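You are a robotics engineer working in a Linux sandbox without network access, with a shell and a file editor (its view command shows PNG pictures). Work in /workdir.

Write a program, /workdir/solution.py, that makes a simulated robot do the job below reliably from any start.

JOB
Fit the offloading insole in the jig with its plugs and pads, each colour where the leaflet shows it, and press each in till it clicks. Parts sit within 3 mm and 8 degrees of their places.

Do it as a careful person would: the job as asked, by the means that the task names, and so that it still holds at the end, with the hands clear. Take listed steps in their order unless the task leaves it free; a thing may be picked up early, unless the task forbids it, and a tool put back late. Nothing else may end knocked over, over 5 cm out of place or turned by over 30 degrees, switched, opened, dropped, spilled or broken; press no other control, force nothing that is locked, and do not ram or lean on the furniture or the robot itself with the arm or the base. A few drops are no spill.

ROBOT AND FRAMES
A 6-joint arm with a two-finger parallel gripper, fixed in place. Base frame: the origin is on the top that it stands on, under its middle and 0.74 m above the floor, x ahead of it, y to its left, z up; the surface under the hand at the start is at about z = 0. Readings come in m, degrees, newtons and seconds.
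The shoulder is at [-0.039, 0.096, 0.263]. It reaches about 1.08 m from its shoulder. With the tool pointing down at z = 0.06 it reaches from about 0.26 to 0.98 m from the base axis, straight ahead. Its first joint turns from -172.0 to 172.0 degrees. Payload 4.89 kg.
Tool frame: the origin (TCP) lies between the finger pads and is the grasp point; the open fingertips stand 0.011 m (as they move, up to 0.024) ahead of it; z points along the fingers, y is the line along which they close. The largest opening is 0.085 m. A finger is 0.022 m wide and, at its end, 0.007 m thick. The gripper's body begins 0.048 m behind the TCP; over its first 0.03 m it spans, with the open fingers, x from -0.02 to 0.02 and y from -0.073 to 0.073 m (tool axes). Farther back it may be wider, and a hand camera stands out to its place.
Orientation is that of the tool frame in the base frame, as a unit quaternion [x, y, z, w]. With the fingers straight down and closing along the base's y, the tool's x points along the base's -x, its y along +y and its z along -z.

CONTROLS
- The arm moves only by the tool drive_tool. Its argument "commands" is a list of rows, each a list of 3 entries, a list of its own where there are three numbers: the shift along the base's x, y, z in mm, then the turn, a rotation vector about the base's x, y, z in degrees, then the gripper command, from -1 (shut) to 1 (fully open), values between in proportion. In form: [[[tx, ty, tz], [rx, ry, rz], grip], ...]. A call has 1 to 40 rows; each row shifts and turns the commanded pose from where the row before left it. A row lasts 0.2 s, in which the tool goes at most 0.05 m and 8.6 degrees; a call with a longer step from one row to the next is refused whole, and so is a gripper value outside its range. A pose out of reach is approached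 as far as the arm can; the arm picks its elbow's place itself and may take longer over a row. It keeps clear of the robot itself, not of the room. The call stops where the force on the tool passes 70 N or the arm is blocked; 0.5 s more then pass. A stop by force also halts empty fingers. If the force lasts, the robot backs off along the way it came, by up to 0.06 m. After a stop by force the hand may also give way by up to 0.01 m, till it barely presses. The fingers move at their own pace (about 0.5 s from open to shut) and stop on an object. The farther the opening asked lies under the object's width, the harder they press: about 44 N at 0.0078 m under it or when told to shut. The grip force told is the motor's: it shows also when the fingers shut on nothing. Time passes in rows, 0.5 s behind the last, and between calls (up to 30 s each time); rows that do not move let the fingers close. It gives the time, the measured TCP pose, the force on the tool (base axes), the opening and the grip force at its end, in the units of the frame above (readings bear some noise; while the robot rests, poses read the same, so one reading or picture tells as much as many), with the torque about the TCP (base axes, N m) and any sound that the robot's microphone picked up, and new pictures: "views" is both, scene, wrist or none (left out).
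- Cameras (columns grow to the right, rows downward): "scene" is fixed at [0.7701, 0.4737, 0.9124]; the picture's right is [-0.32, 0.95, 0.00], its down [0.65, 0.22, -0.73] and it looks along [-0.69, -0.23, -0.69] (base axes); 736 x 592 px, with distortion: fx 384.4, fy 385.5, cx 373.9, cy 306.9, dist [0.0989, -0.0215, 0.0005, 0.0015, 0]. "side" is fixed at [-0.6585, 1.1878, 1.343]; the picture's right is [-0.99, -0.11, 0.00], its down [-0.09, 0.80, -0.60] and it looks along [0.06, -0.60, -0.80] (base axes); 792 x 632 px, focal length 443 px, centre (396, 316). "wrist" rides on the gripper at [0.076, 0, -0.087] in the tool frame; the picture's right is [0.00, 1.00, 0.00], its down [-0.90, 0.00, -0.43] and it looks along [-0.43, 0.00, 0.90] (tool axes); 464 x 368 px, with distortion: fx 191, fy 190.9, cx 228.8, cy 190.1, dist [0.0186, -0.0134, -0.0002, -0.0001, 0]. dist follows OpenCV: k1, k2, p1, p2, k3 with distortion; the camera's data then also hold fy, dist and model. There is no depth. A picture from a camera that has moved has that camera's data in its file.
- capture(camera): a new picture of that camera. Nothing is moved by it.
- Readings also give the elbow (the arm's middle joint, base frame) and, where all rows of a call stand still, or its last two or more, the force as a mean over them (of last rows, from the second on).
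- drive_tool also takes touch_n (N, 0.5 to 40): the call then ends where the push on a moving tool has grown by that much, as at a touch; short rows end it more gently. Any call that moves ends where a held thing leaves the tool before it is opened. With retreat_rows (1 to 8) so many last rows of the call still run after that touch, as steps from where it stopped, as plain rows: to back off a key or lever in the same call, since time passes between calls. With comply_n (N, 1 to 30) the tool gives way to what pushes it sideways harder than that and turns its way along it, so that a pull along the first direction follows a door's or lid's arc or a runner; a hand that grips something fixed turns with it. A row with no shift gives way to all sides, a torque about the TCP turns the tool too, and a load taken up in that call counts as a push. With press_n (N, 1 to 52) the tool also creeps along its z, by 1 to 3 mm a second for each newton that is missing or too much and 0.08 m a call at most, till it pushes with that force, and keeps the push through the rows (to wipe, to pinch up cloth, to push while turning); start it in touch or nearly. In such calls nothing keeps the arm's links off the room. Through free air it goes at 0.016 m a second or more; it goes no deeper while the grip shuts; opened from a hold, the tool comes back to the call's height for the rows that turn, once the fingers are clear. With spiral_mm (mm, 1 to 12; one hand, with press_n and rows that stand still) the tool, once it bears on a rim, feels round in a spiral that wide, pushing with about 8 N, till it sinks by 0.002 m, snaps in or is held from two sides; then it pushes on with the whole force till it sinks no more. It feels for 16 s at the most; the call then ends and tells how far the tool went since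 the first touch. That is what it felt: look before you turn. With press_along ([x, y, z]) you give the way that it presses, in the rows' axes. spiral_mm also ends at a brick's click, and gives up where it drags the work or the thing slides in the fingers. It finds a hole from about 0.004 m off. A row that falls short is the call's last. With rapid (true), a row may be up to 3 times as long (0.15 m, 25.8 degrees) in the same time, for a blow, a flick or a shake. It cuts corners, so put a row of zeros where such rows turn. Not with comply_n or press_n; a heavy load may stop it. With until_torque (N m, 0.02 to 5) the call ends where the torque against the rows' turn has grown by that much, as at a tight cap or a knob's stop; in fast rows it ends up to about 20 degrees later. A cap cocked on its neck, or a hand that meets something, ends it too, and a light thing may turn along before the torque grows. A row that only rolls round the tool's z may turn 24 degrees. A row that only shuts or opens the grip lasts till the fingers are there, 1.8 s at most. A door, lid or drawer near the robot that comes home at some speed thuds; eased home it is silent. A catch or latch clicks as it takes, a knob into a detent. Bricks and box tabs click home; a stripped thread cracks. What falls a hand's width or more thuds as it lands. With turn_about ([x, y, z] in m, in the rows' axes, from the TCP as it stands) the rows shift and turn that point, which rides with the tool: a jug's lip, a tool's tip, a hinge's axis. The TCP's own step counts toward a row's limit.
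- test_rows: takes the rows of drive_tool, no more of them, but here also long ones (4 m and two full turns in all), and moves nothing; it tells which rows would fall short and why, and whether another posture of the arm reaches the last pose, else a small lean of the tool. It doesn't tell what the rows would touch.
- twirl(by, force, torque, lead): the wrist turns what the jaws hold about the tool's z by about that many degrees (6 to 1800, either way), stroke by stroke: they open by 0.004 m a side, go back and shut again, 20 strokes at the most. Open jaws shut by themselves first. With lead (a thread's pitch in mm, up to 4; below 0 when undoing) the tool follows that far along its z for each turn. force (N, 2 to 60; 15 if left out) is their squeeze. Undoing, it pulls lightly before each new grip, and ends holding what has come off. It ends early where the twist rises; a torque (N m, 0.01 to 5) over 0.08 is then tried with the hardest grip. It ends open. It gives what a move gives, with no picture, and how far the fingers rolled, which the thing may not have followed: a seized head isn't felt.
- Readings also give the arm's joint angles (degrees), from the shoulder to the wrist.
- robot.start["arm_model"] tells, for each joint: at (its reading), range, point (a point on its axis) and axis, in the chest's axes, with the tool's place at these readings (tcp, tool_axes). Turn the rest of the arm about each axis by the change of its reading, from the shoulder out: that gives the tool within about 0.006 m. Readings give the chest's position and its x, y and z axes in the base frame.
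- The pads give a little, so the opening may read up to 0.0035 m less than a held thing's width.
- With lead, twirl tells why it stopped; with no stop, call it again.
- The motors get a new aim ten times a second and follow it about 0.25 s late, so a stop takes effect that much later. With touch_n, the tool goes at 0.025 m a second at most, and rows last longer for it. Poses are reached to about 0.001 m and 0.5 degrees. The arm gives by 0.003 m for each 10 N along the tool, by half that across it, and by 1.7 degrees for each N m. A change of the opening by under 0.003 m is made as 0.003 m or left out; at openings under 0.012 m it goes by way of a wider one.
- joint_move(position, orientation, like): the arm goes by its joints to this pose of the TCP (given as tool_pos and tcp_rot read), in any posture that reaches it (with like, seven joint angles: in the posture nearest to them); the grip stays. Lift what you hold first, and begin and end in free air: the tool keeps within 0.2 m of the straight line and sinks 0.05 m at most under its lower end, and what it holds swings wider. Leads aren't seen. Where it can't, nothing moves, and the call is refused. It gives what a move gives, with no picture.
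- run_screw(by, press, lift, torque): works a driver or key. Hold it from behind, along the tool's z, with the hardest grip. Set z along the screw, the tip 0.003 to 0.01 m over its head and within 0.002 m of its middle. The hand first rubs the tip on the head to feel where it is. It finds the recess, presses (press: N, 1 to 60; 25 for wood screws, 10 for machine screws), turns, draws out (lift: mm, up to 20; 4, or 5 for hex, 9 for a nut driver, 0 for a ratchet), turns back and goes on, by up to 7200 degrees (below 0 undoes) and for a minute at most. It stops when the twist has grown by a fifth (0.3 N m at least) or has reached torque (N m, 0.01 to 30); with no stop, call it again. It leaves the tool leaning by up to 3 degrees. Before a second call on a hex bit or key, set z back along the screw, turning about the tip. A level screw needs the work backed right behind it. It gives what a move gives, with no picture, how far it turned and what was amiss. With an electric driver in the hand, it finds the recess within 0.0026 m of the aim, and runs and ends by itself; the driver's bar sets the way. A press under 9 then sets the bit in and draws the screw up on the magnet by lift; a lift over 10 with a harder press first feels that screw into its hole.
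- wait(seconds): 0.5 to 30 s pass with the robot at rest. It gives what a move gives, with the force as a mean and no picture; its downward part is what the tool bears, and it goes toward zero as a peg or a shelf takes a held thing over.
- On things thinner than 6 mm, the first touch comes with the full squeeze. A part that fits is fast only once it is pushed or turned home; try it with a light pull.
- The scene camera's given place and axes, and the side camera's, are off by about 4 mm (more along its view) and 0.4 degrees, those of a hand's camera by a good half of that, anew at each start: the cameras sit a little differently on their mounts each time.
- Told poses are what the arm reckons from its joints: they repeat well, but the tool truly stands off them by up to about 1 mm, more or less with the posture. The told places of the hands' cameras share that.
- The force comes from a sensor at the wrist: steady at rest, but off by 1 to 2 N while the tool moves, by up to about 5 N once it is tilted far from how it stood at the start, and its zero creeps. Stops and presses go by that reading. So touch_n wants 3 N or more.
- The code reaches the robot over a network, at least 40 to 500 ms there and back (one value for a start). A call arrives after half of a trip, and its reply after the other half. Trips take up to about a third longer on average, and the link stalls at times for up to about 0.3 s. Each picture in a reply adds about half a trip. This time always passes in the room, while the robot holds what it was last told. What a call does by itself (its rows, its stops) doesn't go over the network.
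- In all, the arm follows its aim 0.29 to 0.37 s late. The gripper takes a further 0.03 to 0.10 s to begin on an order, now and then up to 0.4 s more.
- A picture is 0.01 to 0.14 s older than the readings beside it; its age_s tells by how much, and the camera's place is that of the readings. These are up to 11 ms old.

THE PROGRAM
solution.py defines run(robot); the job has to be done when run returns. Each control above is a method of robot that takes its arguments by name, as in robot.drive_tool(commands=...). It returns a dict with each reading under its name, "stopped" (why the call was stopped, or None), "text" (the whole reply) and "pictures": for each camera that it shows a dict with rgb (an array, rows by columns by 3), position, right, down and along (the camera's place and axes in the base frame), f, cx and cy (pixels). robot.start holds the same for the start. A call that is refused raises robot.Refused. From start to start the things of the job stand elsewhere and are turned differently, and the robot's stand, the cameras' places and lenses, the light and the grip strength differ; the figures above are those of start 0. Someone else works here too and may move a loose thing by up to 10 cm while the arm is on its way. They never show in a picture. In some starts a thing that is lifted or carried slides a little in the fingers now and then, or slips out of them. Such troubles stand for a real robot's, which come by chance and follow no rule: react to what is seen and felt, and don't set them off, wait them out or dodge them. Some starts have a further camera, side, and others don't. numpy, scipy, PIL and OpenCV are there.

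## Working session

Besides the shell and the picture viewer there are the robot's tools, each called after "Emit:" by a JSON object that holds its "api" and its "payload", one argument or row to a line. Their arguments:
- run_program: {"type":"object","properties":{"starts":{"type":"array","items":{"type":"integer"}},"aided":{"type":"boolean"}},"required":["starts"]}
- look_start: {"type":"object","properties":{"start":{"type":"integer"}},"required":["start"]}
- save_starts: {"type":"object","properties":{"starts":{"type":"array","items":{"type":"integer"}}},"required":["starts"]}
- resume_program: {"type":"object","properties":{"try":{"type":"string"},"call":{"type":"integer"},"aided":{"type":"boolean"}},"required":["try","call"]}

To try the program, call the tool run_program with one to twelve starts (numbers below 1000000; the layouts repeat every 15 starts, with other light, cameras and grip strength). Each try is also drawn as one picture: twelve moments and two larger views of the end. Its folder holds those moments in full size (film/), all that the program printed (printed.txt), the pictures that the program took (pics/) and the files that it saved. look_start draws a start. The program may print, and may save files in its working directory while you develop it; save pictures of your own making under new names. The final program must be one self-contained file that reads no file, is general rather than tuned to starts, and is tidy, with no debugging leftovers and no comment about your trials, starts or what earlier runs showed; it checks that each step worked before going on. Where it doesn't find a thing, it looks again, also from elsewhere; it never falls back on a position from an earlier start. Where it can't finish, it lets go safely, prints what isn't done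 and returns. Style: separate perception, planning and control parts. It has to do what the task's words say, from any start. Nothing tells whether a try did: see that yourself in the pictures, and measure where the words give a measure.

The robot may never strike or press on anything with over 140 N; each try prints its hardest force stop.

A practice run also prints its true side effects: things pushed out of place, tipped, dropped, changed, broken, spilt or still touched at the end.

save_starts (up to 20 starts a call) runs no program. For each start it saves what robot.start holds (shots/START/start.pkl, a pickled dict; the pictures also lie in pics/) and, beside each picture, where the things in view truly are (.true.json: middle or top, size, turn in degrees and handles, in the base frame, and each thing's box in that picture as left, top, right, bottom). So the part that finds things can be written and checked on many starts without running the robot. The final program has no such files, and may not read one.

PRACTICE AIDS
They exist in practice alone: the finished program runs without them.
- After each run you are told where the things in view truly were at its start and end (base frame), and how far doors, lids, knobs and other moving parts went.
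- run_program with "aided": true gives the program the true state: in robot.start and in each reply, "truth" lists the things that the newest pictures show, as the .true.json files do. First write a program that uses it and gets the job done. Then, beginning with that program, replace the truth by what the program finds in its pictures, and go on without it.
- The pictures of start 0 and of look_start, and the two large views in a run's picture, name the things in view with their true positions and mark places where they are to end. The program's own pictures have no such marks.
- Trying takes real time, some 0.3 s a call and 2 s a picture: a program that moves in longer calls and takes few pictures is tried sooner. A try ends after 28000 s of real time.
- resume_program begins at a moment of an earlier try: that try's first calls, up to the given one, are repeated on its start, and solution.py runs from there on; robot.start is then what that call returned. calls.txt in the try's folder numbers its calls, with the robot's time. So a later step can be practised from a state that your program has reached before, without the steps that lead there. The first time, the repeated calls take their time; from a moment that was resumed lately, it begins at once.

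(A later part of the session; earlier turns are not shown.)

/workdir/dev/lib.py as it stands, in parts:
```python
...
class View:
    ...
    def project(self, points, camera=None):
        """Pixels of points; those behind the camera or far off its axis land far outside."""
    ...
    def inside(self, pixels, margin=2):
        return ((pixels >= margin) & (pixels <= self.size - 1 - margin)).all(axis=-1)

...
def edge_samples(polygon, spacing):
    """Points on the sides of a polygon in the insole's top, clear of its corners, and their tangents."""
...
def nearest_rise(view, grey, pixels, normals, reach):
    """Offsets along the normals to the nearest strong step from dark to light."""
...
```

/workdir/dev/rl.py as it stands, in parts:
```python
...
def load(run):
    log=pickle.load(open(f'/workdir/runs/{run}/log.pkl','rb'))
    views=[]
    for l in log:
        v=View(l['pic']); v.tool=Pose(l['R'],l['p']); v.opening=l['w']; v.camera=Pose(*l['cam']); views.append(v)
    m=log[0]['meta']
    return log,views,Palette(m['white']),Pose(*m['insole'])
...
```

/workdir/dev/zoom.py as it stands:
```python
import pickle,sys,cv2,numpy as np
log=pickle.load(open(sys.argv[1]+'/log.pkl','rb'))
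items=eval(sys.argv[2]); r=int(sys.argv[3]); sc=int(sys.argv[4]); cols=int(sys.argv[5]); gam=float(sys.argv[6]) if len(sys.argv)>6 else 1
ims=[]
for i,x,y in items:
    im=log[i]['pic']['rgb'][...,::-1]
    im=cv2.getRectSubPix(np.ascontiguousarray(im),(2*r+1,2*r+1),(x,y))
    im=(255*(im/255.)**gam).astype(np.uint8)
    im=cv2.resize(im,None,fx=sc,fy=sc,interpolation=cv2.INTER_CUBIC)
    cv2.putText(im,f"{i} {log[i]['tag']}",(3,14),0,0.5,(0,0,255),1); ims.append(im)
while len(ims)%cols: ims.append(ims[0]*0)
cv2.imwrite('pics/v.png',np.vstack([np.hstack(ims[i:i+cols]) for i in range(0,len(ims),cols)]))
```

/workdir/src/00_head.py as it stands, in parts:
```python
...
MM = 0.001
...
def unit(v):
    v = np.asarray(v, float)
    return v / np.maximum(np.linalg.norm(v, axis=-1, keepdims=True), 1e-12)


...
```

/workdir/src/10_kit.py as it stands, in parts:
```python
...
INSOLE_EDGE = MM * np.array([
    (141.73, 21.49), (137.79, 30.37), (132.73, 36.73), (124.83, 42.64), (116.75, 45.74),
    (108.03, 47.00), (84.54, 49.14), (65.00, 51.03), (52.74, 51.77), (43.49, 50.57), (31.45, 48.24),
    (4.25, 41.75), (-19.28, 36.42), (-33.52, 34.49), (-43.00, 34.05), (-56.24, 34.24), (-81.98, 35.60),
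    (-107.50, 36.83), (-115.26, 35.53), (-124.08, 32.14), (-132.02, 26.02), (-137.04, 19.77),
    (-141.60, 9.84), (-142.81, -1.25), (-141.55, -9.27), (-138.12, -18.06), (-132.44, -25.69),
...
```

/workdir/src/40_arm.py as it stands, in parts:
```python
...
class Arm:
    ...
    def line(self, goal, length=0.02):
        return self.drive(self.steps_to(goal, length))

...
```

Emit:
{"api": "resume_program", "payload": {
  "try": "runs/010_start0",
  "call": 126
}}

```text
start 0: the program ran to its end; ended at 316 s after 102 calls; force stops 0; side effects: none; picture: runs/013_start0/film.png
truly, at the start (base frame, m): heel plug middle [0.375, 0.432, 0.013], turned -105.0 degrees; arch pad middle [0.398, 0.647, 0.016], turned -133.0 degrees; side wedge middle [0.304, -0.144, 0.014], turned 37.0 degrees; forefoot dome middle [0.383, -0.205, 0.015], turned 71.0 degrees; toe bar middle [0.245, 0.624, 0.014], turned -140.0 degrees; soft plug middle [0.263, -0.038, 0.013], turned 58.0 degrees; medium plug middle [0.289, 0.59, 0.013], turned -65.0 degrees; firm plug middle [0.326, -0.199, 0.013], turned -157.0 degrees; firm plug middle [0.189, 0.498, 0.013], turned -78.0 degrees; medium plug middle [0.185, -0.052, 0.013], turned -110.0 degrees; soft plug middle [0.192, 0.633, 0.013], turned -159.0 degrees; offloading insole middle [0.221, 0.23, 0.017], turned -90.0 degrees; insole jig middle [0.225, 0.23, 0.01], turned -90.0 degrees; insole left board middle [0.263, 0.574, 0.004], turned -93.0 degrees; insole leaflet middle [0.537, 0.215, 0.133], turned -90.0 degrees
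truly, at the end (base frame, m): heel plug middle [0.375, 0.432, 0.013], turned -105.0 degrees; arch pad middle [0.398, 0.647, 0.016], turned -133.0 degrees; side wedge middle [0.304, -0.144, 0.014], turned 37.0 degrees; forefoot dome middle [0.383, -0.205, 0.015], turned 71.0 degrees; toe bar middle [0.245, 0.624, 0.014], turned -140.0 degrees; soft plug middle [0.248, 0.114, 0.019], turned 90.0 degrees; medium plug middle [0.289, 0.59, 0.013], turned -65.0 degrees; firm plug middle [0.326, -0.199, 0.013], turned -157.0 degrees; firm plug middle [0.189, 0.498, 0.013], turned -78.0 degrees; medium plug middle [0.185, -0.052, 0.013], turned -110.0 degrees; soft plug middle [0.258, 0.167, 0.019], turned -151.0 degrees; insole right board middle [0.26, -0.092, 0.004], turned -90.0 degrees; offloading insole middle [0.221, 0.23, 0.017], turned -90.0 degrees; insole jig middle [0.225, 0.23, 0.01], turned -90.0 degrees; insole leaflet middle [0.537, 0.215, 0.133], turned -90.0 degrees
no     -        -        -        -    
0   34 ok     1 no     -        -        -        -    
30   13 ok     1 no     -        -        -        -    
60  -13 no     -        -        -        -        -    
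90    -        -        -      -29 no     -        -    
120    -        -        -      -23 no   -13 no    -3 no 
150    -        -        -        1 ok    13 ok     6 no 
-180    -        -        -       32 ok    34 ok     6 no 
-150    -        -        -       16 ok    28 ok     6 ok 
-120    -        -        -       -8 no    -0 ok     6 ok 
-90  -25 no     -        -        -      -25 no   -25 no 
-60   -9 no    -8 no     -        -        -        -    
-30   11 no     9 no     -        -        -        -    
0   34 ok     0 no     -        -        -        -    
30   28 ok     9 no     -        -        -        -    
60   -0 ok    -8 no     -        -        -        -    
90  -25 no     -        -        -      -25 no   -25 no 
120    -        -        -       -8 no    -0 ok     6 no 
150    -        -        -       16 ok    28 ok     6 no 
-180    -        -      -25 no    33 ok    34 ok     6 no 
-150    -        -      -25 no    15 ok    29 ok     6 ok 
-120    -        -      -26 no    -9 no     5 ok     6 ok 
-90    -        -      -26 no   -29 no   -14 no    -1 ok 
-60  -10 ok   -18 no   -26 no   -29 no     -      -24 no 
-30   -7 no    -2 no   -25 no     -        -        -    
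0   -3 ok     4 ok   -25 no     -        -        -    
30   24 ok    15 ok   -25 no     -        -        -    
60    5 ok    -9 no   -26 no     -        -        -    
90  -14 no   -29 no   -26 no     -        -        -    
120    -      -29 no   -26 no   -18 no   -10 ok     1 no 
150    -        -      -25 no     6 ok    18 ok     6 no 
dict_keys(['stopped', 'text', 'would fall short', 'pictures'])
{'would fall short: row 4, 5 (row 4: joint 4 at its end (1 is ', 'would fall short: row 4, 5 (row 4: joint 6 at its end (1 is ', 'would fall short: row 8, 9 (row 8: the arm would meet the ro', 'would fall short: row 4, 5, 6, 7, 8, 9 (row 4: joint 6 at it', 'would fall short: row 4, 5, 6, 7, 9 (row 4: joint 6 at its e', 'would fall short: row 5, 9 (row 5: joint 6 at its end (1 is ', 'would fall short: row 4, 5, 9 (row 4: joint 6 at its end (1 ', 'would fall short: row 4 (row 4: joint 4 at its end (1 is at ', 'every row is in reach', 'would fall short: row 5 (row 5: joint 6 at its end (1 is at ', 'would fall short: row 9 (row 9: the arm would meet the robot'}
```

```bash
cd /workdir && cat runs/013_start0/printed.txt | head -16; python - <<'E'
import pickle,re
o=pickle.load(open('/workdir/runs/013_start0/oracle.pkl','rb'))
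for place,h,d,c,R,p,t in o:
    if c>-.004 and 'every row' not in t and place[1]!=0: print(place[:2],h,d,round(c*1000),t[18:230].replace('\n',' | '))
E
```

```text
[ 0.2717 -0.0765  0.0524] [-78.4, 20.8, 0.0, 146.4, -17.7, -76.1, 70.8]
[-41.5, 12.8, 0.0, 130.8, -36.3, -89.7, 38.6]
-180    -        -        -       25 ok    34 ok     6 no 
-150    -        -        -        1 no    13 ok     6 ok 
-120    -        -        -        -      -13 no    -3 ok 
-90    -      -29 no     -        -        -        -    
-60  -13 no   -23 no     -        -        -        -    
-30   13 ok    -4 no     -        -        -        -    
0   34 ok     1 no     -        -        -        -    
30   13 ok     1 no     -        -        -        -    
60  -13 no     -        -        -        -        -    
90    -        -        -      -29 no     -        -    
120    -        -        -      -23 no   -13 no    -3 no 
150    -        -        -        1 ok    13 ok     6 no 
-180    -        -        -       32 ok    34 ok     6 no 
-150    -        -        -       16 ok    28 ok     6 ok 
[0.185, -0.052] -180 45 6 row 4 (row 4: joint 4 at its end (1 is at the shoulder); short by 0.002 m and 12.0 degrees; another posture of the arm reaches the last pose)
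[0.185, -0.052] -150 15 1 row 9 (row 9: the arm would meet the robot's body; short by 0.005 m and 0.0 degrees; no clear posture reaches the last pose from here; it does with the tool turned by [13.0, 7.0, -4.0] degrees about the base axes
[0.185, -0.052] -30 -15 -4 row 9 (row 9: the arm would meet the robot's body; short by 0.026 m and 0.0 degrees; no clear posture reaches the last pose from here; it does with the tool turned by [8.0, 13.0, 0.0] degrees about the base axes)
[0.185, -0.052] 0 -15 1 row 9 (row 9: the arm would meet the robot's body; short by 0.025 m and 0.0 degrees; no clear posture reaches the last pose from here; it does with the tool turned by [0.0, 15.0, 0.0] degrees about the base axes)
[0.185, -0.052] 30 -15 1 row 9 (row 9: the arm would meet the robot's body; short by 0.006 m and 0.0 degrees; no clear posture reaches the last pose from here; it does with the tool turned by [-7.0, 13.0, 0.0] degrees about the base axes
[0.185, -0.052] 120 45 -3 row 4 (row 4: joint 4 at its end (1 is at the shoulder); short by 0.001 m and 3.0 degrees; another posture of the arm reaches the last pose)
[0.185, -0.052] 150 45 6 row 4 (row 4: joint 4 at its end (1 is at the shoulder); short by 0.002 m and 11.0 degrees; another posture of the arm reaches the last pose)
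[0.19, 0.1] -180 45 6 row 4, 5 (row 4: joint 4 at its end (1 is at the shoulder); short by 0.002 m and 12.0 degrees; another posture of the arm reaches the last pose)
[0.19, 0.1] -30 -15 -2 row 4, 5 (row 4: joint 6 at its end (1 is at the shoulder); short by 0.001 m and 13.0 degrees; another posture of the arm reaches the last pose)
[0.19, 0.1] 120 45 1 row 4 (row 4: joint 4 at its end (1 is at the shoulder); short by 0.001 m and 3.0 degrees; another posture of the arm reaches the last pose)
[0.19, 0.1] 150 45 6 row 4, 5 (row 4: joint 4 at its end (1 is at the shoulder); short by 0.002 m and 11.0 degrees; another posture of the arm reaches the last pose)
```

```bash
cd /workdir && python dev/zoom.py runs/010_start8 "[(104,229,195),(109,229,195),(124,229,195),(84,229,175),(89,229,175),(79,229,205)]" 55 4 3 0.7
```

```text
(no output)
```

View /workdir/pics/v.png

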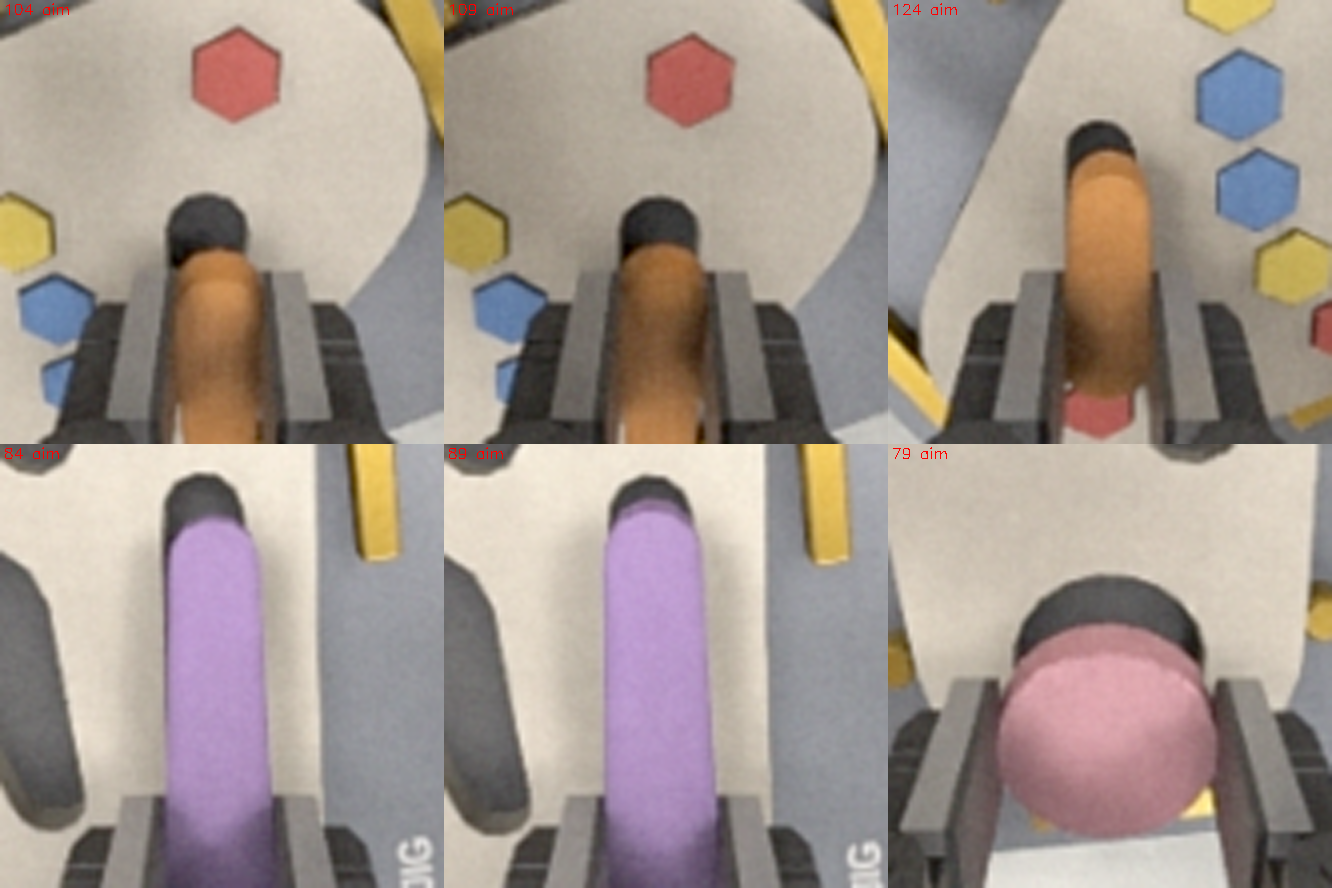

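```bash
cd /workdir && grep -n "" runs/010_start8/printed.txt | awk -F'[][]' '{t=$2+0} t==0 || (t>855 && t<935)' | cut -c1-150 | tail -42 | grep -v "trying\|clicked" | head -24; grep -B3 -A3 "third ball: the arm" runs/010_start8/printed.txt | cut -c1-200; awk -F'[][]' '{t=$2+0} (t>1030 && t<1626)' runs/010_start0/printed.txt | grep "fit \|held\|snap\|move" | cut -c1-170 | head -30
```

```text
1:[   0.0 #  0] search 0.64 [0.42 0.1  0.02] -135
142:[ 855.8 # 80]   entry [-0.01  0.23 -2.39] [2.1, 2.8, 3.8]
143:[ 862.9 # 80]   feel in bed_in short 10.0 [0.1, 0.5, 1.1]
144:[ 867.0 # 80]   feel in bed_in short 9.7 [0.0, 0.2, 0.6]
145:[ 871.0 # 80]   feel in bed_in short 9.8 [-0.3, 0.3, 0.8]
146:[ 874.8 # 80]   feel in bed_in short 9.8 [0.1, 0.5, 1.2]
147:[ 878.8 # 80]   feel in bed_in short 9.5 [-0.1, 0.0, 0.9]
148:[ 882.7 # 80]   feel in bed_in short 9.6 [0.7, 0.1, 1.1]
150:[ 891.6 # 80]   feel in bed_in short 9.8 [0.3, 0.4, 1.5]
151:[ 895.8 # 80]   feel in bed_in short 9.5 [0.2, 0.3, 1.4]
152:[ 899.9 # 80]   feel in bed_in short 9.6 [-0.2, 0.1, 1.4]
153:[ 904.8 # 80]   feel in bed_in short 3.8 [0.0, 0.2, 1.2]
154:[ 912.1 # 80]    ['heard: snap'] [-7.3, 0.6, 38.9] z 48.3
156:[ 914.1 # 80] flip to True
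232:All parts are fitted.
[ 621.1 # 59]   way up 0.28 at 0.094
[ 634.0 # 60]   way up 1.56 at 0.063
[ 643.4 # 60]   grip asked 10.0 reads 14.0 force 24
third ball: the arm didn't get there (None); trying again
[ 654.5 # 60]   feel in put_down short 2.7 [0.4, 0.4, 0.3]
[ 669.9 # 64] fit blue [489.22 -22.45   5.7 ] yaw -134.7 tilt 0.0 misfit 0.28 low 0.2
[ 669.9 # 64]   way up 2.26 at 0.095
[1072.7 #103] fit orange [210.49 138.72  23.61] yaw -90.2 tilt 14.1 misfit 2.11 low 14.1
[1096.3 #107] fit orange [210.4  138.83  23.94] yaw -90.0 tilt 11.6 misfit 2.02 low 14.7
[1096.3 #107]   move [218.21 135.36  49.13] lean 3 dip 1 head 153 -> [363.25 126.79  31.87] lean 10 dip -10 head 153 w 15.0 open 25.0 flipped True hold [-7.98 -0.73 25.37
[1134.4 #111] fit orange [359.95 128.53   5.46] yaw -87.5 tilt 0.0 misfit 0.39 low -0.0
[1147.8 #112]   held [ 0.11  0.07  0.   -0.   -0.08  1.97] misfit 1.12 seen 16 insole [0.71 0.11 4.92 0.95]
[1180.2 #112]    ['heard: snap'] [3.7, 1.3, 33.9] z 52.2
[1214.1 #116] fit teal [ 383.46 -206.29   13.55] yaw 70.5 tilt 0.0 misfit 0.21 low 8.1
[1257.3 #122] fit teal [360.62 177.59   5.41] yaw -90.5 tilt 0.0 misfit 0.18 low -0.1
[1270.3 #123]   held [-0.23 -0.66 -0.15  0.02 -1.78  0.81] misfit 1.02 seen 43 insole [-0.51  1.57  1.76  0.11]
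[1318.2 #127] fit teal [362.19 228.59   5.53] yaw -89.1 tilt 0.0 misfit 0.18 low 0.0
[1353.9 #133] fit teal [361.1  229.34   5.5 ] yaw -89.7 tilt 0.0 misfit 0.17 low -0.0
[1368.5 #134]   held [ 0.55  0.23 -0.02  0.   -0.2   0.62] misfit 2.55 seen 44 insole [-0.14  1.89  2.39  0.09]
[1388.0 #138] fit teal [360.08 178.56   5.59] yaw -90.0 tilt 0.0 misfit 0.16 low 0.1
[1401.3 #139]   held [ 2.02 -0.53 -0.03  0.   -0.48  0.16] misfit 1.89 seen 43 insole [-0.3   1.89  2.3   0.11]
[1420.3 #143] fit teal [359.91 179.86   5.5 ] yaw -89.8 tilt 0.0 misfit 0.16 low -0.0
[1433.3 #144]   held [ 0.08 -0.45 -0.12  0.02 -1.69  0.77] misfit 0.90 seen 47 insole [-0.12  1.76  2.25  0.08]
[1481.6 #148] fit teal [362.35 229.39   5.75] yaw -89.2 tilt 0.0 misfit 0.18 low 0.3
[1517.6 #154] fit teal [361.38 179.28   5.54] yaw -88.5 tilt 0.0 misfit 0.16 low 0.0
[1532.7 #155]   held [ 0.33 -0.28 -0.12  0.02 -1.05  1.07] misfit 0.80 seen 47 insole [0.03 1.38 1.67 0.08]
[1580.7 #159] fit teal [362.24 229.14   5.66] yaw -90.0 tilt 0.0 misfit 0.20 low 0.2
[1616.4 #165] fit teal [360.86 229.14   5.53] yaw -89.4 tilt 0.0 misfit 0.17 low 0.0
```

```bash
cd /workdir && cat > dev/t4.py <<'E'
from rl import *
run=sys.argv[1]; log,V,pal,ins=load(run)
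ims=[]
for i in eval(sys.argv[2]):
    v=V[i]; sc=2
    im=cv2.resize(v.rgb[:260,40:424,::-1].astype(np.uint8),None,fx=sc,fy=sc,interpolation=cv2.INTER_CUBIC)
    pts,tan=edge_samples(INSOLE_EDGE[::-1],2.5*MM)
    grey=v.rgb@np.array([.15,.25,.6],np.float32)
    px=v.project(ins(pts)); al=unit(v.project(ins(pts+.1*MM*tan))-px); n=np.c_[-al[:,1],al[:,0]]
    off,found=nearest_rise(v,grey,px,n,5)
    f=lambda p:np.int32(((p-[40,0]+.5)*sc-.5)*16)
    for p,o,nn,ok in zip(px,off,n,found):
        if v.inside(p):
            cv2.circle(im,tuple(f(p)),16,(255,0,0),-1,cv2.LINE_AA,4)
            if ok: cv2.line(im,tuple(f(p)),tuple(f(p+4*o*nn)),(0,0,255),1,cv2.LINE_AA,4)
    ims.append(im)
cv2.imwrite('pics/v.png',np.vstack([np.hstack(ims[i:i+2]) for i in range(0,len(ims),2)]))
E
python dev/t4.py 010_start0 "[111,122,74,165]"
```

```text
(no output)
```

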